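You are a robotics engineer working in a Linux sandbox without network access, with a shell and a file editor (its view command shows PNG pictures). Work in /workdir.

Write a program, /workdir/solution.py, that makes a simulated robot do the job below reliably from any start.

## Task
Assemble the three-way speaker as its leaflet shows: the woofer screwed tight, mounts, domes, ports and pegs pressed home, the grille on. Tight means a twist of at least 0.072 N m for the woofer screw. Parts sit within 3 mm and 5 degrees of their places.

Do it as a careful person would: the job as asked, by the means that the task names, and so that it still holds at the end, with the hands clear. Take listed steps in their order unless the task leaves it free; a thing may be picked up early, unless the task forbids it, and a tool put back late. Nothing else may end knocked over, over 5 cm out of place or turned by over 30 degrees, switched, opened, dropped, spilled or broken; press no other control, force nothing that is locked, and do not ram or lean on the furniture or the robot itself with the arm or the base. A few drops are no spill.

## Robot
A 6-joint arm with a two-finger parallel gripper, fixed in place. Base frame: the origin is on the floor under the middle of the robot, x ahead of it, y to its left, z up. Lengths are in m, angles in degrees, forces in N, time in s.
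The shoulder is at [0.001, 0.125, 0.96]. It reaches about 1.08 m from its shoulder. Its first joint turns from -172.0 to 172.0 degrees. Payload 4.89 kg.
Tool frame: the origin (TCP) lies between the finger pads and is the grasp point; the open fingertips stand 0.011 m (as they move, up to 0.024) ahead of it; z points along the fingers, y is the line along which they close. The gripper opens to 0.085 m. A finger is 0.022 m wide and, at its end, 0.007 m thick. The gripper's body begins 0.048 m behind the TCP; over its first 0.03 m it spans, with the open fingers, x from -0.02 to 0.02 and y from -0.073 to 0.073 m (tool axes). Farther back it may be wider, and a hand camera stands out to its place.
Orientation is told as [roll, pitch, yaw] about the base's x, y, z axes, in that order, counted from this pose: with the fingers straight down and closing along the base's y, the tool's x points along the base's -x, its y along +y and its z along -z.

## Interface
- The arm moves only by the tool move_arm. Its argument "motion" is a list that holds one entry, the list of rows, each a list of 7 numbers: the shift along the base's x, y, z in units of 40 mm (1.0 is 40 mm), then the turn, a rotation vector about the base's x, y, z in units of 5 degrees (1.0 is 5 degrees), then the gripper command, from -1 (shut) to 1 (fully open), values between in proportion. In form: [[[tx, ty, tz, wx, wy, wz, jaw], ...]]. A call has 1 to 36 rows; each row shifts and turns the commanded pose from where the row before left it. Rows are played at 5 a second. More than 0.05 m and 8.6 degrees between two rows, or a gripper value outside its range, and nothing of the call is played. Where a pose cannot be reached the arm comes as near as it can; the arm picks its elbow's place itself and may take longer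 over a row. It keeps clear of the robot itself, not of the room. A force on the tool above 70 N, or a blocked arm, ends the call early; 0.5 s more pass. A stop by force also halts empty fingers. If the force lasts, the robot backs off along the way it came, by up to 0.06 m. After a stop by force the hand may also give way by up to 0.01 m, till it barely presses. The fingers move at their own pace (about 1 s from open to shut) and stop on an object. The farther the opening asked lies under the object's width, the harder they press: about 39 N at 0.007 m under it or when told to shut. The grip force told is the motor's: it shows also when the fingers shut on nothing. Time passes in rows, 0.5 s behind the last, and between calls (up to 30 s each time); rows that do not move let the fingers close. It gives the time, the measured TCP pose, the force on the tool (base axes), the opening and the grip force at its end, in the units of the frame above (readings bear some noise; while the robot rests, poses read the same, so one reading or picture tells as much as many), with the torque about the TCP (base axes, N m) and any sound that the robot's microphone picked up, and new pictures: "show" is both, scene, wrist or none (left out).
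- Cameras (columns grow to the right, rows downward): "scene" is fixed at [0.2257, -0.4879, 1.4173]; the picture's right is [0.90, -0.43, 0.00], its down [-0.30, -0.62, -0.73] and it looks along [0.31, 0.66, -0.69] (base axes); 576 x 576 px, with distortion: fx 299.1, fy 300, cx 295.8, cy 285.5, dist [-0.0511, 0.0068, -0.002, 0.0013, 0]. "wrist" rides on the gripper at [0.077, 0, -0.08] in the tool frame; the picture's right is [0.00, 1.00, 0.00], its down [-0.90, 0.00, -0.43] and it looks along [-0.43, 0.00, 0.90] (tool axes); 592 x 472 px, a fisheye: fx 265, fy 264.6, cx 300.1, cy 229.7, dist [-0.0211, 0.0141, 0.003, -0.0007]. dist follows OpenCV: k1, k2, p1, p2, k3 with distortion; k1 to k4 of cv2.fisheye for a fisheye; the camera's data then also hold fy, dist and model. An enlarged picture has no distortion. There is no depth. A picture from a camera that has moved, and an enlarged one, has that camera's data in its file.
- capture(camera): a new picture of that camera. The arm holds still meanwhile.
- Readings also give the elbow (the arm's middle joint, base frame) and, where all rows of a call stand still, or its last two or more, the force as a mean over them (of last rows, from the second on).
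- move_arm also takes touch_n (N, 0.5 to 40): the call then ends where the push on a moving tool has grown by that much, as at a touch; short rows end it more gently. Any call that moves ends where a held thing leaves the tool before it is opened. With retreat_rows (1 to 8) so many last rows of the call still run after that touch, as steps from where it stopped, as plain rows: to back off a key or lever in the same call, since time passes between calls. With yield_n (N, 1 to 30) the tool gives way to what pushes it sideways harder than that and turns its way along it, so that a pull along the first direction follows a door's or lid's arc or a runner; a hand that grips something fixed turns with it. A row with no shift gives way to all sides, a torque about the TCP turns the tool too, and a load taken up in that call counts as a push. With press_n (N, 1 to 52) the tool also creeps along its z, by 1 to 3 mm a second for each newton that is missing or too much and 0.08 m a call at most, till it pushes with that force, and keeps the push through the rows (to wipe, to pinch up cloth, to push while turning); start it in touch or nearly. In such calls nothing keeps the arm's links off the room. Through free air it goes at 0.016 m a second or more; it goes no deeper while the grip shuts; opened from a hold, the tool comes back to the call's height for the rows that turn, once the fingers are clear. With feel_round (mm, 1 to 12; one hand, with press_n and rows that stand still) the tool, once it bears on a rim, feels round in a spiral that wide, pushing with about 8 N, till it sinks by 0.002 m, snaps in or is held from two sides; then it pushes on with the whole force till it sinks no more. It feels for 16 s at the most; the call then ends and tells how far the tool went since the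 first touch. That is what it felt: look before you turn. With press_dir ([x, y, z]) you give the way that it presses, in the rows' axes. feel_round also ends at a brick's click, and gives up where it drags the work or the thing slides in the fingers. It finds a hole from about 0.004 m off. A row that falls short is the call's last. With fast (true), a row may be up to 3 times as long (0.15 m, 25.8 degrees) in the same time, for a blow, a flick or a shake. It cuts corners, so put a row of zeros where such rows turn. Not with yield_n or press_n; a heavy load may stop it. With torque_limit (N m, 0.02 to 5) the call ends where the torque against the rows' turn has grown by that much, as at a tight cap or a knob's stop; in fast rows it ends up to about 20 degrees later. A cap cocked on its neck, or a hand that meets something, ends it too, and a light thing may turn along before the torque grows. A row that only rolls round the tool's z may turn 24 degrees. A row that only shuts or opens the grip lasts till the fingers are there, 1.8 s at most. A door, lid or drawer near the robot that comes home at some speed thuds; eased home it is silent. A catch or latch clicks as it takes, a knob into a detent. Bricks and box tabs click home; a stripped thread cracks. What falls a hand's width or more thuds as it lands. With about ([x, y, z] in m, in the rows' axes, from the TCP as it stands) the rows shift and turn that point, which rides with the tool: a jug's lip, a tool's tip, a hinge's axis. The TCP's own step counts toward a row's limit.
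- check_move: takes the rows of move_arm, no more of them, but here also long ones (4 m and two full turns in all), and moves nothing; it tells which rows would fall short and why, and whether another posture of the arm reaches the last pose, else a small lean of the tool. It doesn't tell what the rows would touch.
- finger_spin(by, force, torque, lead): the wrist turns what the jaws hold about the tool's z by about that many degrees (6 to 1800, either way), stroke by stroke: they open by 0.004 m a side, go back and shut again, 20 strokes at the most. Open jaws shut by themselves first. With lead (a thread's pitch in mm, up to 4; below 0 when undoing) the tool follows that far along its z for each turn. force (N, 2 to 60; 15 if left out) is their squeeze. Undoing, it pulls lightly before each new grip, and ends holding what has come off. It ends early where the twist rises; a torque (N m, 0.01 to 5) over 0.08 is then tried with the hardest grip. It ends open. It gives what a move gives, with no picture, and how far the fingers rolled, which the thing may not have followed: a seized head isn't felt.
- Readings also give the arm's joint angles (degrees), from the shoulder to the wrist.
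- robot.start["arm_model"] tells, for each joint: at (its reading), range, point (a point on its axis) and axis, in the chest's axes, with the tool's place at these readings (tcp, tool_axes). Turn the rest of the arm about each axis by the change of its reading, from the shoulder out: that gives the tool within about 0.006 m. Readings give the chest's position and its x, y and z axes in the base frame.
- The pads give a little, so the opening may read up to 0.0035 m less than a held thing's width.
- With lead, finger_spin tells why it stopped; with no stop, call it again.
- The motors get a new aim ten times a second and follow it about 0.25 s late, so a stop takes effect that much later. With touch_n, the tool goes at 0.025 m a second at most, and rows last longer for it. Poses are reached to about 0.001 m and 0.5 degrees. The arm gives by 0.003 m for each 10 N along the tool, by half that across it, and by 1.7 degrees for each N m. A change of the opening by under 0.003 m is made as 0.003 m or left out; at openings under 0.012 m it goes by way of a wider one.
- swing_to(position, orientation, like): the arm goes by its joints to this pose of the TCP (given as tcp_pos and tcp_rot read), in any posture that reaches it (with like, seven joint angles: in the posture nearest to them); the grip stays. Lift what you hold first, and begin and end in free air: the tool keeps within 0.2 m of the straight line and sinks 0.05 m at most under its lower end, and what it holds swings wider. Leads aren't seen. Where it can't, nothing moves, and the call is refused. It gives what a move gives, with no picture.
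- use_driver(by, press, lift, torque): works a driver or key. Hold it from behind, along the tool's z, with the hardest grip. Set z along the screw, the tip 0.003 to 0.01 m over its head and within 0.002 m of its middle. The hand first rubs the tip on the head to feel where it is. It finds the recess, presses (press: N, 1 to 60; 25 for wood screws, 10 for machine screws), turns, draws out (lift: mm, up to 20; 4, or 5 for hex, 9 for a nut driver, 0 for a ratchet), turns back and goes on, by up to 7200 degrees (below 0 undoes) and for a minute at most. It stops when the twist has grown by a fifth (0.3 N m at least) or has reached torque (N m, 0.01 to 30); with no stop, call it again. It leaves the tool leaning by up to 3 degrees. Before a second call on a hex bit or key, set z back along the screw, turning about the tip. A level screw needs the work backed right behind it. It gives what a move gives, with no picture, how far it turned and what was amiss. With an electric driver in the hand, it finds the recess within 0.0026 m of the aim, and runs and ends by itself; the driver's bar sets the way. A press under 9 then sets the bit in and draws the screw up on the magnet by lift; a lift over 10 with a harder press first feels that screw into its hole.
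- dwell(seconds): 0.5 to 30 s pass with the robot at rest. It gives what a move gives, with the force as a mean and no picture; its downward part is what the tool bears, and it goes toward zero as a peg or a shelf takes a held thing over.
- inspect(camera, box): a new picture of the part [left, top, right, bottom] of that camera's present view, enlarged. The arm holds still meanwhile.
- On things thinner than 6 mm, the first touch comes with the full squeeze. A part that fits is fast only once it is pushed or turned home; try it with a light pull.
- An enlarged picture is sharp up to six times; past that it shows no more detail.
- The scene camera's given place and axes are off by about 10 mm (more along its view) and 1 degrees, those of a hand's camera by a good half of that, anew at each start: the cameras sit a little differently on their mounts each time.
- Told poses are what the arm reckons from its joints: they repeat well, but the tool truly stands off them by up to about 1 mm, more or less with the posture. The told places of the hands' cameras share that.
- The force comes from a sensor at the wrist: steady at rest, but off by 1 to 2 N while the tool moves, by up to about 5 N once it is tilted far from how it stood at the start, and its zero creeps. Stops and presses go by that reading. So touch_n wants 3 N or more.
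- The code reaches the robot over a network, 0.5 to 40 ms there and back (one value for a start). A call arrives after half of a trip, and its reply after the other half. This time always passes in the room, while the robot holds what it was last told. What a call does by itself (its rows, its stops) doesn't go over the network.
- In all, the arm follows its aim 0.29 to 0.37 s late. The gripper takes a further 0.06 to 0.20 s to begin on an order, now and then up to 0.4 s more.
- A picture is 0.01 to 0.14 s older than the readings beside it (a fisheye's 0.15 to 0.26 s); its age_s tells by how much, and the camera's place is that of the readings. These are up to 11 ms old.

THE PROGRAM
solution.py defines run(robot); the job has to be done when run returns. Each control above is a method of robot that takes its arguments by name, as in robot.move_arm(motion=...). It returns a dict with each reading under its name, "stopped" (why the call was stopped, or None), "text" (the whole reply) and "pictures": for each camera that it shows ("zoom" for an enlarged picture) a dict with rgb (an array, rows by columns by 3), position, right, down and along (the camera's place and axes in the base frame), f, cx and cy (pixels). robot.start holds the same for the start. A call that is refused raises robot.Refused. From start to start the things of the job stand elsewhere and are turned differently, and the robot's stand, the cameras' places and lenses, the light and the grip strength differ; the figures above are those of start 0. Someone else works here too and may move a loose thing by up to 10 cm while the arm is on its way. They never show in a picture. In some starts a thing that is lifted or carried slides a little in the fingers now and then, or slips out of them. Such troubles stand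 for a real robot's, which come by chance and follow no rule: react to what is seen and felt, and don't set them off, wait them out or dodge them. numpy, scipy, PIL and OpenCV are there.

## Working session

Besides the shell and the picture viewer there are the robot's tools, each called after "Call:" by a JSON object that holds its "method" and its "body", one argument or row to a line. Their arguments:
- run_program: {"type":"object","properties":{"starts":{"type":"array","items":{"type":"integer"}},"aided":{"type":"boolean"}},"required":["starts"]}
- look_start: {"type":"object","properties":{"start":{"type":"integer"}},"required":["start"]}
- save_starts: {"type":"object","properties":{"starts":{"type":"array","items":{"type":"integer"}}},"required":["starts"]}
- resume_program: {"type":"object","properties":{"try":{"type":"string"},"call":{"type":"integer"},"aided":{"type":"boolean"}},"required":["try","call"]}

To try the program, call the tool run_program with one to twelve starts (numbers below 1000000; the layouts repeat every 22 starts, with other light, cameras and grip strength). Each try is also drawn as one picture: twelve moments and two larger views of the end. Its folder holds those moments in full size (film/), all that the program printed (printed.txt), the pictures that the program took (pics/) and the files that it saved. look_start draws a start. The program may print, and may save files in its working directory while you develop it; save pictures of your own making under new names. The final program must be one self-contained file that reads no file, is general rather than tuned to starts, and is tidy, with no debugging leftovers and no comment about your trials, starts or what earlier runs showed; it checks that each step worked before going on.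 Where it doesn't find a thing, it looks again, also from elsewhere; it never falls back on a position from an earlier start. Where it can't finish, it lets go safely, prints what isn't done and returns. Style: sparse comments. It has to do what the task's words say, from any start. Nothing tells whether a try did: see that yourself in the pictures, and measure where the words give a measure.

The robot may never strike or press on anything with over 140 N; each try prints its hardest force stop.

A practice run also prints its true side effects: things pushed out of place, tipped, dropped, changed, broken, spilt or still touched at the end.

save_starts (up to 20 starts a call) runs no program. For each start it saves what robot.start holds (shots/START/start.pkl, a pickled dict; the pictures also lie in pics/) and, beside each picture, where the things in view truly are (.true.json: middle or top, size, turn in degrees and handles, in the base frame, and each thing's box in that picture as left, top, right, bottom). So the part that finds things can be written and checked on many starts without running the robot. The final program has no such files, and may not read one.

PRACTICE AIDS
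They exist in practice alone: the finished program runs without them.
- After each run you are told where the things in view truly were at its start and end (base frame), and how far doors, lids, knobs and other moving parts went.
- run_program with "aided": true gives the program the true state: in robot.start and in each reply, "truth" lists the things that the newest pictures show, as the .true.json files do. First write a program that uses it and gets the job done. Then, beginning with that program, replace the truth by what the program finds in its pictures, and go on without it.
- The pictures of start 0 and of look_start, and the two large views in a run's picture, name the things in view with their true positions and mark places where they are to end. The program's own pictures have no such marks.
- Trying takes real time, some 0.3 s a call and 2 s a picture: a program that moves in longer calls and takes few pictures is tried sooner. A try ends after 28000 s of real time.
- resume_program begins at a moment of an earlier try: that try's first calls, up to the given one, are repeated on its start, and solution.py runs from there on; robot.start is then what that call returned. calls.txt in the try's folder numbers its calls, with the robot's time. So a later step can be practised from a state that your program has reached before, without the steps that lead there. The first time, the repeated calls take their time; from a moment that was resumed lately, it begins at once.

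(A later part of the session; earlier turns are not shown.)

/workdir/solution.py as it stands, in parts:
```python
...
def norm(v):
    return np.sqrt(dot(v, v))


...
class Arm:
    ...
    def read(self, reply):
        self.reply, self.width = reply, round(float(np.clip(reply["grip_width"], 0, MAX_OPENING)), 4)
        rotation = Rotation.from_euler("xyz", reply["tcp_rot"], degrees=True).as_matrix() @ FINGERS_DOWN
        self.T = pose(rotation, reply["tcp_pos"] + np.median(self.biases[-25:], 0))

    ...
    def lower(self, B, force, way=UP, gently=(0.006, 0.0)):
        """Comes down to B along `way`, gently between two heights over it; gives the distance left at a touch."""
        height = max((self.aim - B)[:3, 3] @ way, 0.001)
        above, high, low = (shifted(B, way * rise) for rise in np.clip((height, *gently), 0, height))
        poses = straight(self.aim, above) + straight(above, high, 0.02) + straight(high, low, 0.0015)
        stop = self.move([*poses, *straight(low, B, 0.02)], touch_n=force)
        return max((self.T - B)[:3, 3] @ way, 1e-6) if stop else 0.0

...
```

```bash
cd /workdir; cat > t93.py <<'EOF'
import pickle,glob,numpy as np,re,sys
np.set_printoptions(precision=3,suppress=True,linewidth=200)
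def moves(d):
    out=[]
    with open(d+'/moves.pkl','rb') as f:
        while True:
            try: out.append(pickle.load(f))
            except EOFError: return out
for d in sorted(glob.glob('runs/0[345]*')):
    try: M=moves(d); src=open(d+'/solution.py').read(); log=open(d+'/log.txt').read().splitlines()
    except Exception: continue
    for k,m in enumerate(M):
        if m['stop'] and 'left the tool' in m['stop']:
            g=[l for l in log if ' grip ' in l and 'width' in l and float(l.split()[0])<m['t']]
            if not g: continue
            t0=float(g[-1].split()[0]); name=' '.join(g[-1].split()[3:5])
            if m['t']-t0>40: continue
            T0=[x for x in M if x['t']<=t0+0.01][-1]['T']
            print(d[5:],name,'dt %.1f'%(m['t']-t0),m['stop'][:20],'rows',len(m['chain'])-1,'from',T0[:3,3],'at',m['T'][:3,3],'moved %.3f'%np.linalg.norm(m['T'][:3,3]-T0[:3,3]),'w',m['w'],g[-1].split('width')[1][:7], 'STRESS' if 'stress' in src.lower() else '')
EOF
python3 t93.py
```

```text
030_start26 midrange mount dt 20.1 stopped in row 1: th rows 1 from [0.57  0.382 0.772] at [0.778 0.471 0.824] moved 0.232 w 0.0416  0.0595 
030_start26 tweeter mount dt 21.2 stopped in row 1: th rows 1 from [0.661 0.334 0.765] at [0.715 0.514 0.825] moved 0.197 w 0.0276  0.0439 
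030_start26 midrange dome dt 20.6 stopped in row 2: th rows 2 from [0.854 0.226 0.765] at [0.777 0.47  0.851] moved 0.271 w 0.0372  0.0559 
030_start26 midrange dome dt 28.2 stopped in row 1: th rows 1 from [0.854 0.226 0.765] at [0.777 0.47  0.832] moved 0.265 w 0.0372  0.0559 
030_start26 midrange dome dt 36.9 stopped in row 2: th rows 2 from [0.854 0.226 0.765] at [0.777 0.47  0.845] moved 0.268 w 0.0372  0.0559 
030_start36 midrange mount dt 26.6 stopped in row 2: th rows 2 from [0.589 0.268 0.771] at [0.757 0.301 0.844] moved 0.187 w 0.0408  0.0591 
030_start36 midrange mount dt 33.6 stopped in row 1: th rows 1 from [0.589 0.268 0.771] at [0.758 0.301 0.824] moved 0.181 w 0.0408  0.0591 
030_start36 tweeter mount dt 19.4 stopped in row 1: th rows 1 from [0.798 0.095 0.765] at [0.813 0.247 0.825] moved 0.164 w 0.0279  0.0441 
030_start36 midrange dome dt 21.1 stopped in row 1: th rows 1 from [ 0.898 -0.081  0.764] at [0.759 0.302 0.833] moved 0.413 w 0.036  0.0555 
030_start36 tweeter dome dt 20.0 stopped in row 2: th rows 2 from [ 0.77  -0.037  0.759] at [0.811 0.248 0.855] moved 0.303 w 0.0249  0.0396 
030_start36 tweeter dome dt 27.4 stopped in row 2: th rows 2 from [ 0.77  -0.037  0.759] at [0.811 0.247 0.855] moved 0.302 w 0.0249  0.0396 
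030_start36 tweeter dome dt 34.3 stopped in row 1: th rows 1 from [ 0.77  -0.037  0.759] at [0.812 0.248 0.833] moved 0.297 w 0.0243  0.0396 
030_start36 port width dt 25.4 stopped in row 1: th rows 1 from [0.603 0.15  0.746] at [0.825 0.305 0.828] moved 0.282 w 0.0195  0.0348 
030_start36 port width dt 36.2 stopped in row 1: th rows 1 from [0.59  0.139 0.748] at [0.755 0.236 0.827] moved 0.207 w 0.0201  0.0336 
030_start36 peg width dt 25.2 stopped in row 2: th rows 2 from [0.383 0.285 0.743] at [0.874 0.277 0.883] moved 0.510 w 0.0081  0.0141 
030_start36 peg width dt 26.3 stopped in row 2: th rows 2 from [0.61  0.167 0.744] at [0.697 0.454 0.886] moved 0.332 w 0.0081  0.0135 
030_start36 peg width dt 24.6 stopped in row 2: th rows 2 from [0.629 0.155 0.744] at [0.782 0.181 0.887] moved 0.211 w 0.0081  0.0135 
031_start24 midrange mount dt 22.3 stopped in row 3: th rows 3 from [0.483 0.144 0.772] at [0.749 0.252 0.84 ] moved 0.295 w 0.0413  0.0595 
031_start24 tweeter mount dt 20.0 stopped in row 3: th rows 3 from [0.674 0.45  0.767] at [0.803 0.306 0.84 ] moved 0.206 w 0.0275  0.044  
031_start24 midrange dome dt 20.9 stopped in row 3: th rows 3 from [0.809 0.06  0.766] at [0.749 0.252 0.848] moved 0.217 w 0.036  0.056  
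031_start24 tweeter dome dt 20.3 stopped in row 3: th rows 3 from [ 0.855 -0.011  0.759] at [0.802 0.307 0.848] moved 0.334 w 0.0243  0.0397 
031_start24 port width dt 25.4 stopped in row 3: th rows 3 from [ 0.591 -0.003  0.747] at [0.745 0.318 0.844] moved 0.369 w 0.0192  0.0347 
031_start24 port width dt 24.9 stopped in row 3: th rows 3 from [0.515 0.081 0.747] at [0.815 0.248 0.842] moved 0.357 w 0.0195  0.0347 
031_start24 peg width dt 34.9 stopped in row 8: th rows 13 from [0.549 0.276 0.746] at [0.779 0.335 0.9  ] moved 0.283 w 0.0091  0.0136 
031_start24 peg width dt 36.8 stopped in row 3: th rows 3 from [0.266 0.336 0.746] at [0.773 0.371 0.864] moved 0.522 w 0.0077  0.0141 
031_start38 midrange mount dt 19.8 stopped in row 3: th rows 3 from [ 0.648 -0.613  0.772] at [ 0.477 -0.583  0.84 ] moved 0.186 w 0.0412  0.0601 
031_start38 tweeter mount dt 19.5 stopped in row 3: th rows 3 from [ 0.437 -0.389  0.767] at [ 0.423 -0.637  0.842] moved 0.260 w 0.0276  0.044  
031_start38 midrange dome dt 19.3 stopped in row 3: th rows 3 from [ 0.329 -0.777  0.766] at [ 0.477 -0.583  0.849] moved 0.257 w 0.0364  0.0556 
031_start38 tweeter dome dt 21.5 stopped in row 3: th rows 3 from [ 0.062 -0.699  0.759] at [ 0.424 -0.637  0.851] moved 0.378 w 0.0248  0.0396 
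031_start38 port width dt 36.5 stopped in row 3: th rows 3 from [ 0.294 -0.521  0.747] at [ 0.482 -0.649  0.843] moved 0.247 w 0.0196  0.0349 
031_start38 port width dt 22.9 stopped in row 3: th rows 3 from [ 0.297 -0.476  0.746] at [ 0.411 -0.579  0.845] moved 0.183 w 0.0104  0.0344 
031_start38 peg width dt 23.6 stopped in row 3: th rows 3 from [ 0.739 -0.382  0.756] at [ 0.63  -0.523  0.866] moved 0.210 w 0.0092  0.0136 
031_start44 screw width dt 4.3 stopped in row 12: t rows 18 from [0.975 0.296 0.746] at [0.875 0.35  0.778] moved 0.118 w 0.0  0.0203 
031_start44 screw width dt 5.8 stopped in row 20: t rows 34 from [0.858 0.346 0.745] at [0.807 0.431 0.857] moved 0.150 w 0.0  0.0088 
031_start45 midrange mount dt 26.5 stopped in row 3: th rows 3 from [0.547 0.388 0.772] at [0.733 0.49  0.836] moved 0.222 w 0.042  0.0593 
031_start45 tweeter mount dt 19.0 stopped in row 2: th rows 3 from [0.662 0.356 0.766] at [0.677 0.542 0.84 ] moved 0.201 w 0.0276  0.0441 
031_start45 midrange dome dt 20.8 stopped in row 3: th rows 3 from [0.943 0.246 0.765] at [0.732 0.489 0.846] moved 0.333 w 0.0369  0.0557 
031_start45 tweeter dome dt 21.6 stopped in row 3: th rows 3 from [0.943 0.023 0.758] at [0.677 0.542 0.847] moved 0.590 w 0.0249  0.0395 
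031_start45 port width dt 23.8 stopped in row 3: th rows 3 from [0.646 0.221 0.747] at [0.667 0.484 0.843] moved 0.281 w 0.0196  0.0348 
031_start45 port width dt 24.1 stopped in row 3: th rows 3 from [0.518 0.417 0.748] at [0.734 0.556 0.839] moved 0.273 w 0.0192  0.0344 
031_start45 peg width dt 24.2 stopped in row 3: th rows 3 from [0.537 0.461 0.744] at [0.613 0.512 0.865] moved 0.152 w 0.0087  0.0137 
031_start45 peg width dt 23.5 stopped in row 3: th rows 3 from [0.612 0.335 0.745] at [0.892 0.438 0.864] moved 0.322 w 0.008  0.0137 
033_start45 peg width dt 25.3 stopped in row 3: th rows 3 from [0.225 0.652 0.745] at [0.614 0.512 0.868] moved 0.431 w 0.008  0.0137 
033_start45 peg width dt 27.1 stopped in row 3: th rows 3 from [0.7   0.26  0.744] at [0.893 0.441 0.864] moved 0.290 w 0.0087  0.0137 
033_start45 peg width dt 36.5 stopped in row 3: th rows 3 from [0.7   0.26  0.744] at [0.894 0.441 0.856] moved 0.288 w 0.0061  0.0137 
035_start46 screw width dt 6.8 stopped in row 3: th rows 9 from [0.97  0.085 0.744] at [0.886 0.137 0.753] moved 0.099 w 0.0  0.0088 
035_start46 screw width dt 3.0 stopped in row 6: th rows 27 from [0.896 0.121 0.746] at [0.871 0.122 0.885] moved 0.141 w 0.0  0.0088 
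035_start46 midrange mount dt 20.8 stopped in row 3: th rows 3 from [0.484 0.145 0.772] at [0.752 0.253 0.84 ] moved 0.297 w 0.0416  0.06 m 
035_start46 tweeter mount dt 26.6 stopped in row 3: th rows 3 from [0.675 0.449 0.766] at [0.804 0.304 0.84 ] moved 0.208 w 0.0276  0.044  
035_start46 midrange dome dt 19.0 stopped in row 3: th rows 3 from [0.81  0.058 0.766] at [0.75  0.25  0.849] moved 0.217 w 0.0372  0.056  
035_start46 tweeter dome dt 26.2 stopped in row 3: th rows 3 from [ 0.856 -0.012  0.758] at [0.805 0.301 0.848] moved 0.329 w 0.0248  0.0396 
035_start46 port width dt 24.6 stopped in row 3: th rows 3 from [ 0.591 -0.002  0.747] at [0.747 0.313 0.845] moved 0.365 w 0.0196  0.0348 
035_start46 port width dt 23.9 stopped in row 3: th rows 3 from [0.515 0.08  0.747] at [0.816 0.243 0.843] moved 0.356 w 0.0196  0.0348 
035_start46 peg width dt 1.1 stopped in row 4: th rows 4 from [0.618 0.177 0.819] at [0.618 0.175 0.879] moved 0.060 w 0.0368  0.0508 
035_start46 peg width dt 7.3 stopped in row 27: t rows 29 from [0.612 0.181 0.821] at [0.819 0.035 0.776] moved 0.258 w 0.0116  0.0508 
035_start66 midrange mount dt 39.1 stopped in row 3: th rows 3 from [0.521 0.379 0.77 ] at [0.772 0.543 0.835] moved 0.307 w 0.0423  0.0597 
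035_start66 tweeter mount dt 22.6 stopped in row 3: th rows 3 from [0.698 0.253 0.76 ] at [0.828 0.598 0.838] moved 0.376 w 0.0285  0.0435 
035_start66 midrange dome dt 25.1 stopped in row 3: th rows 3 from [0.834 0.236 0.764] at [0.771 0.542 0.844] moved 0.322 w 0.0372  0.0555 
035_start67 midrange mount dt 23.0 stopped in row 2: th rows 3 from [0.548 0.386 0.772] at [0.734 0.487 0.838] moved 0.222 w 0.0421  0.0597 
035_start67 tweeter mount dt 23.0 stopped in row 3: th rows 3 from [0.663 0.354 0.765] at [0.679 0.54  0.839] moved 0.201 w 0.0275  0.0432 
035_start67 midrange dome dt 21.1 stopped in row 3: th rows 3 from [0.944 0.244 0.765] at [0.734 0.488 0.847] moved 0.332 w 0.0365  0.0556 
035_start67 tweeter dome dt 20.4 stopped in row 3: th rows 3 from [0.875 0.085 0.758] at [0.679 0.539 0.848] moved 0.503 w 0.0248  0.0397 
035_start67 port width dt 30.5 stopped in row 3: th rows 3 from [0.647 0.219 0.746] at [0.668 0.48  0.844] moved 0.279 w 0.0197  0.0348 
035_start70 midrange mount dt 40.0 stopped in row 3: th rows 3 from [0.571 0.381 0.771] at [0.782 0.469 0.837] moved 0.238 w 0.0413  0.0587 
035_start70 tweeter mount dt 19.3 stopped in row 3: th rows 3 from [0.662 0.333 0.765] at [0.721 0.514 0.839] moved 0.204 w 0.0277  0.0439 
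035_start70 midrange dome dt 19.4 stopped in row 3: th rows 3 from [0.855 0.225 0.765] at [0.782 0.469 0.846] moved 0.267 w 0.0356  0.0561 
035_start70 tweeter dome dt 20.7 stopped in row 3: th rows 3 from [0.928 0.135 0.758] at [0.721 0.514 0.847] moved 0.441 w 0.0241  0.0396 
035_start70 port width dt 24.6 stopped in row 3: th rows 3 from [0.57  0.253 0.746] at [0.718 0.455 0.843] moved 0.269 w 0.0195  0.0347 
035_start70 port width dt 24.2 stopped in row 3: th rows 3 from [0.579 0.373 0.747] at [0.776 0.535 0.841] moved 0.271 w 0.0201  0.034  
036_start27 midrange mount dt 22.3 stopped in row 3: th rows 3 from [0.542 0.314 0.772] at [0.759 0.3   0.841] moved 0.228 w 0.0416  0.0601 
036_start27 tweeter mount dt 18.6 stopped in row 3: th rows 3 from [0.893 0.192 0.766] at [0.813 0.247 0.841] moved 0.123 w 0.0209  0.0435 
036_start27 midrange dome dt 19.5 stopped in row 3: th rows 3 from [0.802 0.105 0.766] at [0.758 0.3   0.848] moved 0.216 w 0.0368  0.0556 
036_start27 port width dt 24.7 stopped in row 3: th rows 3 from [0.565 0.246 0.747] at [0.824 0.304 0.842] moved 0.282 w 0.0196  0.0349 
036_start42 screw width dt 5.4 stopped in row 17: t rows 26 from [ 0.66  -0.622  0.744] at [ 0.581 -0.596  0.887] moved 0.165 w 0.0  0.0201 
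036_start42 midrange mount dt 19.9 stopped in row 3: th rows 3 from [ 0.594 -0.161  0.772] at [ 0.618 -0.372  0.841] moved 0.223 w 0.0408  0.0597 
036_start42 tweeter mount dt 22.2 stopped in row 3: th rows 3 from [ 0.558 -0.255  0.765] at [ 0.564 -0.425  0.843] moved 0.187 w 0.0279  0.0441 
036_start42 midrange dome dt 19.6 stopped in row 3: th rows 3 from [ 0.44  -0.447  0.765] at [ 0.618 -0.372  0.848] moved 0.210 w 0.0363  0.0561 
036_start42 tweeter dome dt 20.3 stopped in row 3: th rows 3 from [ 0.249 -0.593  0.758] at [ 0.564 -0.425  0.852] moved 0.369 w 0.0249  0.0396 
036_start42 port width dt 25.0 stopped in row 3: th rows 3 from [ 0.503 -0.198  0.747] at [ 0.553 -0.367  0.846] moved 0.203 w 0.0189  0.0345 
036_start43 screw width dt 2.7 stopped in row 5: th rows 24 from [ 0.678 -0.022  0.744] at [ 0.678 -0.022  0.949] moved 0.205 w 0.0  0.0087 
036_start43 midrange mount dt 19.3 stopped in row 3: th rows 3 from [0.648 0.211 0.769] at [0.798 0.077 0.838] moved 0.212 w 0.0421  0.0596 
036_start43 tweeter mount dt 38.4 stopped in row 3: th rows 3 from [0.622 0.122 0.766] at [0.8   0.001 0.842] moved 0.229 w 0.0189  0.0437 
036_start43 midrange dome dt 3.3 stopped in row 7: th rows 11 from [0.615 0.036 0.765] at [0.769 0.067 0.866] moved 0.187 w 0.0053  0.0557 
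036_start43 midrange dome dt 19.8 stopped in row 3: th rows 3 from [0.651 0.055 0.767] at [0.802 0.078 0.848] moved 0.172 w 0.0361  0.0557 
036_start43 tweeter dome dt 18.0 stopped in row 3: th rows 3 from [ 0.683 -0.187  0.758] at [0.804 0.001 0.85 ] moved 0.241 w 0.0228  0.04 m 
036_start43 port width dt 24.6 stopped in row 3: th rows 3 from [ 0.53  -0.057  0.747] at [0.852 0.034 0.843] moved 0.348 w 0.0196  0.0347 
036_start58 midrange mount dt 20.3 stopped in row 3: th rows 3 from [0.589 0.267 0.772] at [0.758 0.302 0.839] moved 0.185 w 0.0418  0.059  
036_start58 tweeter mount dt 23.4 stopped in row 3: th rows 3 from [0.886 0.059 0.762] at [0.812 0.249 0.841] moved 0.218 w 0.0277  0.0439 
036_start58 midrange dome dt 21.0 stopped in row 3: th rows 3 from [ 0.899 -0.081  0.766] at [0.759 0.303 0.847] moved 0.417 w 0.0367  0.0562 
036_start58 tweeter dome dt 20.0 stopped in row 3: th rows 3 from [ 0.77  -0.037  0.759] at [0.812 0.249 0.848] moved 0.302 w 0.0248  0.0396 
036_start58 port width dt 26.5 stopped in row 3: th rows 3 from [0.605 0.15  0.747] at [0.825 0.306 0.842] moved 0.285 w 0.0194  0.0349 
036_start58 port width dt 25.8 stopped in row 3: th rows 3 from [0.62  0.184 0.748] at [0.755 0.237 0.845] moved 0.175 w 0.0194  0.0346 
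036_start60 midrange mount dt 29.0 stopped in row 3: th rows 3 from [ 0.648 -0.613  0.774] at [ 0.473 -0.58   0.841] moved 0.190 w 0.0409  0.0601 
036_start60 tweeter mount dt 21.1 stopped in row 3: th rows 3 from [ 0.439 -0.388  0.767] at [ 0.42  -0.635  0.842] moved 0.258 w 0.0273  0.044  
036_start60 midrange dome dt 22.1 stopped in row 3: th rows 3 from [ 0.286 -0.744  0.767] at [ 0.473 -0.581  0.85 ] moved 0.262 w 0.0353  0.0561 
036_start60 tweeter dome dt 22.0 stopped in row 3: th rows 3 from [ 0.063 -0.698  0.76 ] at [ 0.42  -0.635  0.85 ] moved 0.374 w 0.0248  0.0397 
036_start60 port width dt 27.2 stopped in row 3: th rows 3 from [ 0.295 -0.52   0.748] at [ 0.477 -0.648  0.844] moved 0.242 w 0.0195  0.0347 
036_start60 port width dt 27.5 stopped in row 3: th rows 3 from [ 0.299 -0.475  0.748] at [ 0.407 -0.578  0.846] moved 0.179 w 0.0192  0.0344 
036_start61 midrange mount dt 20.3 stopped in row 3: th rows 3 from [0.516 0.286 0.772] at [0.75  0.34  0.839] moved 0.250 w 0.0425  0.0598 
036_start61 tweeter mount dt 26.4 stopped in row 3: th rows 3 from [0.609 0.257 0.766] at [0.698 0.394 0.842] moved 0.180 w 0.0284  0.0436 
036_start61 midrange dome dt 20.2 stopped in row 3: th rows 3 from [0.952 0.112 0.766] at [0.751 0.34  0.848] moved 0.314 w 0.0367  0.0554 
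036_start61 tweeter dome dt 20.1 stopped in row 3: th rows 3 from [ 0.75  -0.014  0.759] at [0.697 0.393 0.85 ] moved 0.420 w 0.0256  0.0396 
036_start61 port width dt 24.1 stopped in row 3: th rows 3 from [0.647 0.129 0.748] at [0.684 0.336 0.844] moved 0.231 w 0.0202  0.0335 
036_start61 port width dt 24.3 stopped in row 3: th rows 3 from [0.644 0.19  0.747] at [0.754 0.405 0.843] moved 0.260 w 0.0202  0.0346 
037_start25 midrange mount dt 22.2 stopped in row 3: th rows 3 from [0.593 0.325 0.77 ] at [0.779 0.439 0.837] moved 0.228 w 0.0419  0.0589 
037_start25 tweeter mount dt 22.4 stopped in row 3: th rows 3 from [0.507 0.292 0.765] at [0.728 0.495 0.839] moved 0.310 w 0.0275  0.0435 
037_start25 midrange dome dt 20.4 stopped in row 3: th rows 3 from [0.683 0.087 0.765] at [0.78  0.439 0.845] moved 0.374 w 0.0368  0.0557 
037_start29 midrange mount dt 22.5 stopped in row 3: th rows 3 from [0.488 0.339 0.772] at [0.706 0.393 0.839] moved 0.234 w 0.0416  0.0597 
< truncated lines 109-165 >
043_start27 midrange dome dt 19.7 stopped in row 3: th rows 3 from [0.802 0.105 0.765] at [0.758 0.301 0.849] moved 0.218 w 0.0368  0.0556 
043_start37 midrange mount dt 20.3 stopped in row 3: th rows 3 from [0.386 0.382 0.772] at [0.687 0.369 0.839] moved 0.309 w 0.0416  0.0602 
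043_start37 tweeter mount dt 21.9 stopped in row 3: th rows 3 from [0.514 0.313 0.766] at [0.741 0.315 0.842] moved 0.239 w 0.0282  0.0435 
043_start37 midrange dome dt 19.0 stopped in row 3: th rows 3 from [0.622 0.24  0.766] at [0.685 0.369 0.848] moved 0.166 w 0.0371  0.056  
043_start37 port width dt 24.5 stopped in row 3: th rows 3 from [0.762 0.152 0.747] at [0.752 0.374 0.843] moved 0.241 w 0.0195  0.0349 
043_start41 screw width dt 1.3 stopped in row 4: th rows 4 from [0.409 0.782 0.744] at [0.409 0.782 0.802] moved 0.058 w 0.0  0.0088 
043_start41 screw width dt 1.5 stopped in row 4: th rows 4 from [0.416 0.775 0.745] at [0.416 0.775 0.805] moved 0.060 w 0.0  0.0088 
043_start41 screw width dt 1.0 stopped in row 3: th rows 4 from [0.425 0.763 0.749] at [0.425 0.763 0.808] moved 0.059 w 0.0  0.0076 
043_start41 midrange mount dt 20.4 stopped in row 3: th rows 3 from [0.207 0.414 0.772] at [0.388 0.648 0.84 ] moved 0.304 w 0.042  0.06 m 
043_start50 midrange mount dt 38.7 stopped in row 3: th rows 3 from [0.679 0.544 0.849] at [0.767 0.458 0.838] moved 0.124 w 0.0422  0.0598 
043_start50 midrange dome dt 19.6 stopped in row 3: th rows 3 from [0.796 0.249 0.766] at [0.767 0.458 0.847] moved 0.226 w 0.0367  0.0558 
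044_start101 midrange mount dt 27.0 stopped in row 3: th rows 3 from [0.459 0.341 0.772] at [0.686 0.374 0.84 ] moved 0.240 w 0.0408  0.0592 
044_start101 tweeter mount dt 27.5 stopped in row 3: th rows 3 from [0.729 0.514 0.767] at [0.745 0.318 0.841] moved 0.210 w 0.0272  0.0436 
044_start101 midrange dome dt 19.6 stopped in row 3: th rows 3 from [0.833 0.184 0.766] at [0.691 0.371 0.848] moved 0.250 w 0.036  0.056  
044_start101 tweeter dome dt 1.4 stopped in row 4: th rows 4 from [0.63  0.102 0.758] at [0.63  0.102 0.819] moved 0.060 w 0.026  0.0396 
044_start101 tweeter dome dt 22.8 stopped in row 3: th rows 3 from [0.692 0.27  0.827] at [0.745 0.318 0.849] moved 0.075 w 0.024  0.04 m 
044_start101 port width dt 2.8 stopped in row 4: th rows 27 from [0.549 0.257 0.749] at [0.548 0.257 0.945] moved 0.196 w 0.0  0.0348 
044_start101 port width dt 1.4 stopped in row 4: th rows 4 from [0.563 0.205 0.747] at [0.564 0.205 0.808] moved 0.060 w 0.0  0.0336 
044_start101 port width dt 1.4 stopped in row 4: th rows 4 from [0.552 0.146 0.748] at [0.552 0.146 0.808] moved 0.060 w 0.0  0.034  
044_start24 midrange mount dt 27.6 stopped in row 3: th rows 3 from [0.483 0.145 0.772] at [0.748 0.251 0.839] moved 0.293 w 0.0416  0.06 m 
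044_start24 midrange dome dt 20.1 stopped in row 3: th rows 3 from [0.789 0.042 0.765] at [0.748 0.249 0.848] moved 0.226 w 0.036  0.056  
044_start24 tweeter dome dt 19.8 stopped in row 3: th rows 3 from [ 0.856 -0.012  0.758] at [0.802 0.303 0.848] moved 0.332 w 0.0243  0.0397 
044_start29 midrange mount dt 28.3 stopped in row 3: th rows 3 from [0.488 0.339 0.772] at [0.702 0.393 0.839] moved 0.231 w 0.0416  0.0597 
044_start29 tweeter mount dt 17.4 stopped in row 3: th rows 3 from [0.733 0.324 0.837] at [0.756 0.338 0.84 ] moved 0.027 w 0.0277  0.0439 
044_start29 midrange dome dt 19.2 stopped in row 3: th rows 3 from [0.81  0.19  0.765] at [0.703 0.393 0.848] moved 0.244 w 0.0373  0.0554 
044_start29 tweeter dome dt 20.8 stopped in row 3: th rows 3 from [0.851 0.197 0.75 ] at [0.756 0.337 0.849] moved 0.196 w 0.0244  0.0396 
044_start29 port width dt 24.0 stopped in row 3: th rows 3 from [0.581 0.287 0.747] at [0.769 0.394 0.842] moved 0.236 w 0.0201  0.0337 
044_start29 port width dt 23.7 stopped in row 3: th rows 3 from [0.584 0.193 0.747] at [0.698 0.327 0.844] moved 0.202 w 0.0195  0.0347 
044_start33 midrange mount dt 18.9 stopped in row 3: th rows 3 from [0.508 0.325 0.769] at [0.603 0.464 0.84 ] moved 0.183 w 0.0415  0.0598 
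044_start33 tweeter mount dt 22.0 stopped in row 3: th rows 3 from [0.317 0.433 0.767] at [0.665 0.42  0.842] moved 0.356 w 0.0275  0.0439 
044_start33 midrange dome dt 28.9 stopped in row 3: th rows 3 from [0.667 0.265 0.766] at [0.601 0.466 0.849] moved 0.228 w 0.0367  0.0561 
044_start33 port width dt 27.8 stopped in row 2: th rows 3 from [0.407 0.268 0.748] at [0.667 0.479 0.844] moved 0.348 w 0.0197  0.0347 
044_start39 screw width dt 1.1 stopped in row 4: th rows 4 from [0.729 0.152 0.742] at [0.729 0.152 0.803] moved 0.060 w 0.0  0.0088 
044_start39 midrange mount dt 24.0 stopped in row 3: th rows 3 from [0.539 0.351 0.769] at [0.749 0.338 0.838] moved 0.222 w 0.0425  0.0595 
044_start39 tweeter mount dt 19.4 stopped in row 3: th rows 3 from [0.608 0.254 0.764] at [0.694 0.393 0.84 ] moved 0.180 w 0.0275  0.0439 
044_start39 midrange dome dt 1.3 stopped in row 4: th rows 4 from [0.977 0.115 0.762] at [0.977 0.115 0.822] moved 0.060 w 0.0384  0.0561 
044_start39 midrange dome dt 27.1 stopped in row 3: th rows 3 from [0.98  0.092 0.765] at [0.747 0.338 0.847] moved 0.349 w 0.0367  0.0561 
044_start39 tweeter dome dt 20.4 stopped in row 3: th rows 3 from [ 0.749 -0.013  0.758] at [0.693 0.392 0.849] moved 0.419 w 0.0252  0.0394 
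044_start56 midrange mount dt 20.7 stopped in row 2: th rows 3 from [0.452 0.336 0.773] at [0.708 0.447 0.839] moved 0.287 w 0.0411  0.0592 
044_start56 tweeter mount dt 24.5 stopped in row 3: th rows 3 from [0.451 0.415 0.751] at [0.751 0.511 0.839] moved 0.327 w 0.0279  0.0436 
044_start56 midrange dome dt 2.7 stopped in row 3: th rows 21 from [0.82  0.291 0.761] at [0.82  0.291 0.946] moved 0.185 w 0.0165  0.0552 
044_start56 midrange dome dt 18.5 stopped in row 2: th rows 3 from [0.85  0.274 0.763] at [0.708 0.447 0.848] moved 0.240 w 0.0367  0.0561 
045_start39 peg width dt 3.0 stopped in row 5: th rows 26 from [0.647 0.176 0.743] at [0.647 0.176 0.948] moved 0.205 w 0.0  0.0136 
046_start113 midrange mount dt 20.4 stopped in row 3: th rows 3 from [0.592 0.325 0.773] at [0.779 0.437 0.837] moved 0.227 w 0.0416  0.0598 
046_start113 tweeter mount dt 39.8 stopped in row 3: th rows 3 from [0.507 0.291 0.766] at [0.729 0.495 0.839] moved 0.310 w 0.0283  0.0437 
046_start113 midrange dome dt 18.3 stopped in row 3: th rows 3 from [0.789 0.376 0.847] at [0.779 0.438 0.846] moved 0.063 w 0.0367  0.0556 
046_start113 port width dt 24.3 stopped in row 3: th rows 3 from [0.651 0.282 0.751] at [0.713 0.439 0.843] moved 0.192 w 0.0199  0.0347 
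046_start113 peg width dt 1.3 stopped in row 4: th rows 4 from [0.707 0.303 0.746] at [0.707 0.303 0.806] moved 0.060 w 0.0  0.014  
046_start118 tweeter mount dt 19.9 stopped in row 3: th rows 3 from [0.458 0.344 0.766] at [0.808 0.358 0.84 ] moved 0.357 w 0.0272  0.0436 
046_start118 midrange dome dt 19.2 stopped in row 3: th rows 3 from [0.689 0.261 0.763] at [0.753 0.411 0.847] moved 0.184 w 0.0372  0.056  
046_start118 port width dt 32.7 stopped in row 3: th rows 3 from [0.581 0.296 0.747] at [0.819 0.413 0.842] moved 0.281 w 0.0192  0.0348 
050_start120 midrange mount dt 23.4 stopped in row 3: th rows 3 from [0.354 0.679 0.772] at [0.774 0.463 0.837] moved 0.477 w 0.0412  0.0587 
050_start120 tweeter mount dt 23.6 stopped in row 3: th rows 3 from [0.586 0.453 0.765] at [0.832 0.413 0.84 ] moved 0.260 w 0.0268  0.0435 
050_start120 midrange dome dt 19.5 stopped in row 3: th rows 3 from [0.878 0.263 0.765] at [0.774 0.462 0.845] moved 0.238 w 0.0365  0.0557 
050_start120 tweeter dome dt 19.1 stopped in row 3: th rows 3 from [0.695 0.159 0.759] at [0.831 0.413 0.847] moved 0.301 w 0.0249  0.0395 
050_start120 port width dt 24.1 stopped in row 3: th rows 3 from [0.642 0.33  0.747] at [0.844 0.475 0.84 ] moved 0.266 w 0.0196  0.0348 
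050_start120 port width dt 1.4 stopped in row 4: th rows 4 from [0.623 0.272 0.747] at [0.623 0.272 0.807] moved 0.060 w 0.0004  0.0348 
050_start120 port width dt 22.6 stopped in row 3: th rows 3 from [0.616 0.265 0.788] at [0.777 0.397 0.843] moved 0.215 w 0.0199  0.0344 
050_start120 peg width dt 1.4 stopped in row 4: th rows 4 from [0.386 0.512 0.746] at [0.386 0.511 0.806] moved 0.060 w 0.0  0.0061 
050_start124 midrange mount dt 22.0 stopped in row 3: th rows 3 from [0.589 0.266 0.772] at [0.759 0.3   0.84 ] moved 0.186 w 0.0418  0.059  
050_start124 midrange dome dt 19.5 stopped in row 3: th rows 3 from [ 0.898 -0.082  0.766] at [0.758 0.3   0.848] moved 0.415 w 0.0364  0.0562 
050_start124 tweeter dome dt 18.5 stopped in row 3: th rows 3 from [ 0.771 -0.038  0.759] at [0.812 0.246 0.849] moved 0.301 w 0.0248  0.0396 
050_start124 port width dt 29.9 stopped in row 3: th rows 3 from [0.879 0.074 0.747] at [0.754 0.234 0.845] moved 0.225 w 0.0205  0.0346 
050_start128 midrange mount dt 27.8 stopped in row 3: th rows 3 from [0.559 0.313 0.772] at [0.792 0.334 0.838] moved 0.242 w 0.042  0.0588 
050_start128 tweeter mount dt 27.5 stopped in row 3: th rows 3 from [0.909 0.413 0.762] at [0.84  0.281 0.84 ] moved 0.168 w 0.0279  0.0432 
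050_start128 midrange dome dt 20.2 stopped in row 3: th rows 3 from [ 0.797 -0.011  0.766] at [0.787 0.336 0.847] moved 0.357 w 0.0369  0.0555 
050_start128 tweeter dome dt 18.6 stopped in row 3: th rows 3 from [0.92  0.17  0.758] at [0.84  0.281 0.848] moved 0.164 w 0.0252  0.0396 
050_start130 screw width dt 8.4 stopped in row 32: t rows 36 from [ 0.661 -0.623  0.744] at [ 0.291 -0.701  0.806] moved 0.382 w 0.0  0.0204 
050_start130 screw width dt 1.1 stopped in row 4: th rows 4 from [ 0.287 -0.598  0.744] at [ 0.287 -0.598  0.804] moved 0.060 w 0.0  0.004  
050_start130 midrange mount dt 21.4 stopped in row 2: th rows 3 from [ 0.594 -0.16   0.772] at [ 0.62 -0.37  0.84] moved 0.222 w 0.042  0.0595 
050_start130 tweeter mount dt 22.1 stopped in row 3: th rows 3 from [ 0.558 -0.254  0.765] at [ 0.566 -0.424  0.842] moved 0.186 w 0.0281  0.0439 
050_start130 midrange dome dt 20.0 stopped in row 3: th rows 3 from [ 0.44  -0.446  0.766] at [ 0.619 -0.369  0.851] moved 0.213 w 0.0367  0.0559 
050_start130 tweeter dome dt 23.3 stopped in row 3: th rows 3 from [ 0.249 -0.593  0.758] at [ 0.566 -0.423  0.85 ] moved 0.371 w 0.0248  0.0396 
050_start130 port width dt 25.3 stopped in row 3: th rows 3 from [ 0.499 -0.198  0.747] at [ 0.555 -0.372  0.846] moved 0.208 w 0.0187  0.0343 
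050_start131 midrange mount dt 22.0 stopped in row 3: th rows 3 from [0.649 0.208 0.772] at [0.8   0.076 0.839] moved 0.212 w 0.0416  0.0595 
050_start131 tweeter mount dt 19.1 stopped in row 3: th rows 3 from [0.621 0.122 0.766] at [ 0.8   -0.     0.841] moved 0.229 w 0.0273  0.0437 
050_start131 midrange dome dt 19.2 stopped in row 3: th rows 3 from [0.614 0.035 0.766] at [0.8   0.075 0.848] moved 0.207 w 0.0369  0.0556 
050_start131 tweeter dome dt 18.8 stopped in row 3: th rows 3 from [ 0.682 -0.188  0.759] at [ 0.799 -0.001  0.85 ] moved 0.238 w 0.0244  0.04 m 
054_start132 midrange mount dt 20.0 stopped in row 3: th rows 3 from [0.52  0.38  0.771] at [0.777 0.545 0.836] moved 0.311 w 0.0415  0.0595 
054_start132 tweeter mount dt 20.9 stopped in row 3: th rows 3 from [0.697 0.253 0.761] at [0.832 0.599 0.838] moved 0.379 w 0.0276  0.0437 
054_start132 midrange dome dt 19.6 stopped in row 3: th rows 3 from [0.832 0.236 0.766] at [0.777 0.544 0.845] moved 0.323 w 0.0365  0.0557 
054_start140 screw width dt 1.1 stopped in row 3: th rows 4 from [1.006 0.349 0.746] at [1.006 0.349 0.803] moved 0.057 w 0.0  0.0092 
054_start140 midrange mount dt 27.0 stopped in row 3: th rows 3 from [0.572 0.387 0.772] at [0.757 0.41  0.838] moved 0.198 w 0.042  0.0588 
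054_start140 tweeter mount dt 23.3 stopped in row 3: th rows 3 from [0.4   0.397 0.765] at [0.812 0.357 0.84 ] moved 0.420 w 0.0276  0.0439 
054_start140 midrange dome dt 19.8 stopped in row 3: th rows 3 from [0.66  0.203 0.766] at [0.757 0.41  0.847] moved 0.243 w 0.0368  0.0556 
054_start140 port width dt 23.7 stopped in row 3: th rows 3 from [0.651 0.235 0.747] at [0.755 0.344 0.843] moved 0.179 w 0.02  0.0345 
054_start146 midrange mount dt 19.7 stopped in row 3: th rows 3 from [0.589 0.268 0.771] at [0.758 0.302 0.838] moved 0.185 w 0.0409  0.0593 
054_start146 tweeter mount dt 27.6 stopped in row 3: th rows 3 from [0.798 0.096 0.766] at [0.811 0.247 0.84 ] moved 0.169 w 0.0276  0.0441 
054_start146 midrange dome dt 20.4 stopped in row 3: th rows 3 from [ 0.898 -0.081  0.765] at [0.756 0.302 0.848] moved 0.418 w 0.0365  0.0557 
054_start146 tweeter dome dt 19.6 stopped in row 3: th rows 3 from [ 0.77  -0.036  0.758] at [0.809 0.248 0.848] moved 0.301 w 0.0249  0.0395 
054_start146 port width dt 25.5 stopped in row 3: th rows 3 from [0.579 0.133 0.747] at [0.822 0.305 0.842] moved 0.313 w 0.0196  0.0344 
054_start146 port width dt 24.5 stopped in row 3: th rows 3 from [0.849 0.076 0.746] at [0.752 0.236 0.844] moved 0.211 w 0.0196  0.0344 
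054_start146 peg width dt 1.4 stopped in row 4: th rows 4 from [0.599 0.402 0.742] at [0.599 0.402 0.802] moved 0.060 w 0.0372  0.0507 
054_start146 peg width dt 5.6 stopped in row 17: t rows 28 from [0.583 0.405 0.743] at [0.621 0.239 0.898] moved 0.230 w 0.0  0.0507 
054_start148 midrange mount dt 19.6 stopped in row 3: th rows 3 from [ 0.647 -0.613  0.772] at [ 0.477 -0.582  0.842] moved 0.186 w 0.0412  0.0596 
054_start148 tweeter mount dt 19.1 stopped in row 3: th rows 3 from [ 0.437 -0.39   0.767] at [ 0.424 -0.636  0.842] moved 0.258 w 0.0276  0.044  
054_start148 midrange dome dt 19.5 stopped in row 3: th rows 3 from [ 0.285 -0.744  0.766] at [ 0.477 -0.582  0.849] moved 0.265 w 0.0368  0.056  
054_start148 tweeter dome dt 20.7 stopped in row 3: th rows 3 from [ 0.061 -0.699  0.758] at [ 0.424 -0.636  0.851] moved 0.379 w 0.0232  0.0396 
054_start148 port width dt 24.6 stopped in row 3: th rows 3 from [ 0.253 -0.682  0.749] at [ 0.411 -0.578  0.845] moved 0.212 w 0.02  0.0344 
054_start152 screw width dt 0.9 stopped in row 3: th rows 4 from [ 0.648 -0.536  0.747] at [ 0.647 -0.535  0.805] moved 0.058 w 0.0  0.0084 
054_start152 screw width dt 5.4 stopped in row 18: t rows 36 from [ 0.656 -0.548  0.744] at [ 0.515 -0.636  1.012] moved 0.315 w 0.0  0.0088 
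054_start153 midrange mount dt 28.1 stopped in row 3: th rows 3 from [0.649 0.209 0.772] at [0.795 0.075 0.841] moved 0.210 w 0.0417  0.0597 
054_start153 tweeter mount dt 19.2 stopped in row 3: th rows 3 from [0.622 0.122 0.767] at [ 0.795 -0.001  0.842] moved 0.225 w 0.0277  0.0437 
054_start153 midrange dome dt 18.9 stopped in row 3: th rows 3 from [0.614 0.036 0.766] at [0.795 0.076 0.849] moved 0.202 w 0.0367  0.0558 
054_start153 tweeter dome dt 20.1 stopped in row 3: th rows 3 from [ 0.682 -0.188  0.759] at [ 0.794 -0.     0.85 ] moved 0.236 w 0.025  0.0402 
054_start153 port width dt 3.0 stopped in row 6: th rows 28 from [ 0.718 -0.129  0.748] at [ 0.719 -0.126  0.948] moved 0.200 w 0.0  0.0335 
```

View /workdir/runs/054_start153/film.png

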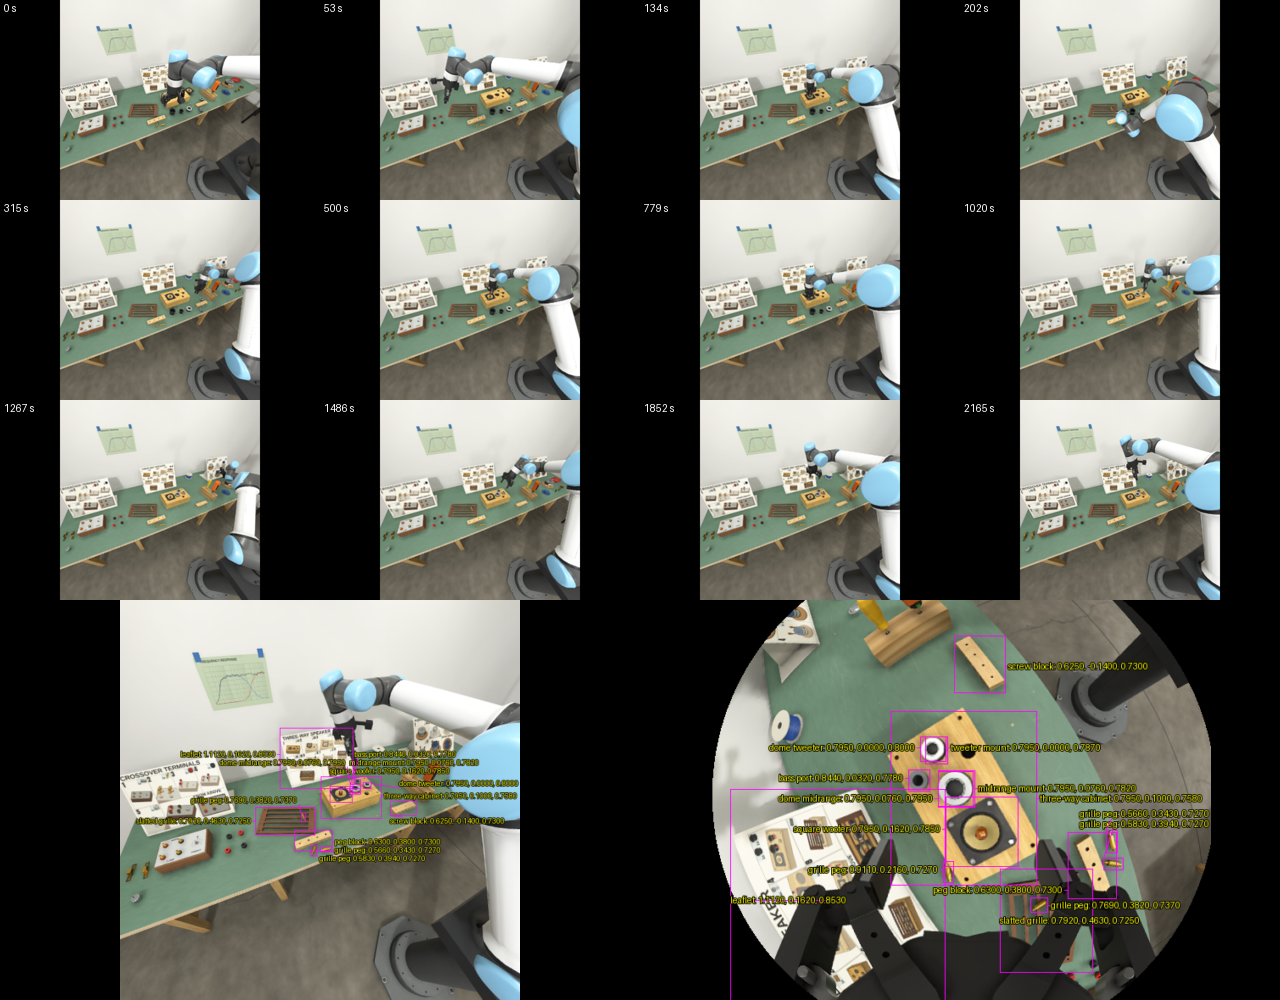

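```bash
cd /workdir; cat > t94.py <<'EOF'
import pickle,glob,numpy as np,re,sys,collections
np.set_printoptions(precision=3,suppress=True,linewidth=200)
def moves(d):
    out=[]
    with open(d+'/moves.pkl','rb') as f:
        while True:
            try: out.append(pickle.load(f))
            except EOFError: return out
S=collections.defaultdict(list)
for d in sorted(sum((glob.glob(f'runs/{r}_*') for r in sys.argv[1:]),[])):
    try: M=moves(d); log=open(d+'/log.txt').read().splitlines()
    except Exception: continue
    for l in log:
        if ' grip ' in l and 'width' in l:
            t0=float(l.split()[0]); name=l.split(' grip ')[1].split(' width')[0]
            P=[]
            for m in M:
                if m['t']>t0+0.01:
                    if m['guards'] or m['stop']: break
                    P.append(m['chain'][1:])
            if len(P)<2: continue
            P=np.concatenate(P); h=P[:,2,3]-0.72
            S[name].append((h.max(),len(P),np.mean(h)))
for k,v in S.items():
    v=np.array(v); print(k.ljust(15),len(v),'max h pct',np.percentile(v[:,0],[10,25,50,75,90,100]),'rows',np.percentile(v[:,1],[10,50,90]),'mean h %.3f'%np.average(v[:,2],weights=v[:,1]))
EOF
python3 t94.py 050 054
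```

```text
woofer          13 max h pct [0.179 0.18  0.181 0.183 0.185 0.202] rows [19.  20.  26.8] mean h 0.161
screw           89 max h pct [0.085 0.139 0.179 0.229 0.23  0.439] rows [17.  29.  43.2] mean h 0.145
midrange mount  10 max h pct [0.182 0.182 0.183 0.184 0.189 0.2  ] rows [17.  19.  21.3] mean h 0.154
tweeter mount   10 max h pct [0.175 0.179 0.182 0.186 0.187 0.197] rows [16.9 18.  23.6] mean h 0.149
midrange dome   10 max h pct [0.18  0.18  0.18  0.184 0.186 0.186] rows [18.  19.  22.1] mean h 0.153
tweeter dome    10 max h pct [0.142 0.155 0.18  0.186 0.243 0.359] rows [17.8 20.5 27.2] mean h 0.155
port            27 max h pct [0.089 0.164 0.229 0.23  0.231 0.359] rows [16.6 31.  35. ] mean h 0.167
peg             55 max h pct [0.095 0.151 0.18  0.229 0.23  0.359] rows [20.  29.  34.6] mean h 0.144
grille          9 max h pct [0.179 0.179 0.18  0.183 0.21  0.314] rows [21.  22.  33.6] mean h 0.159
```

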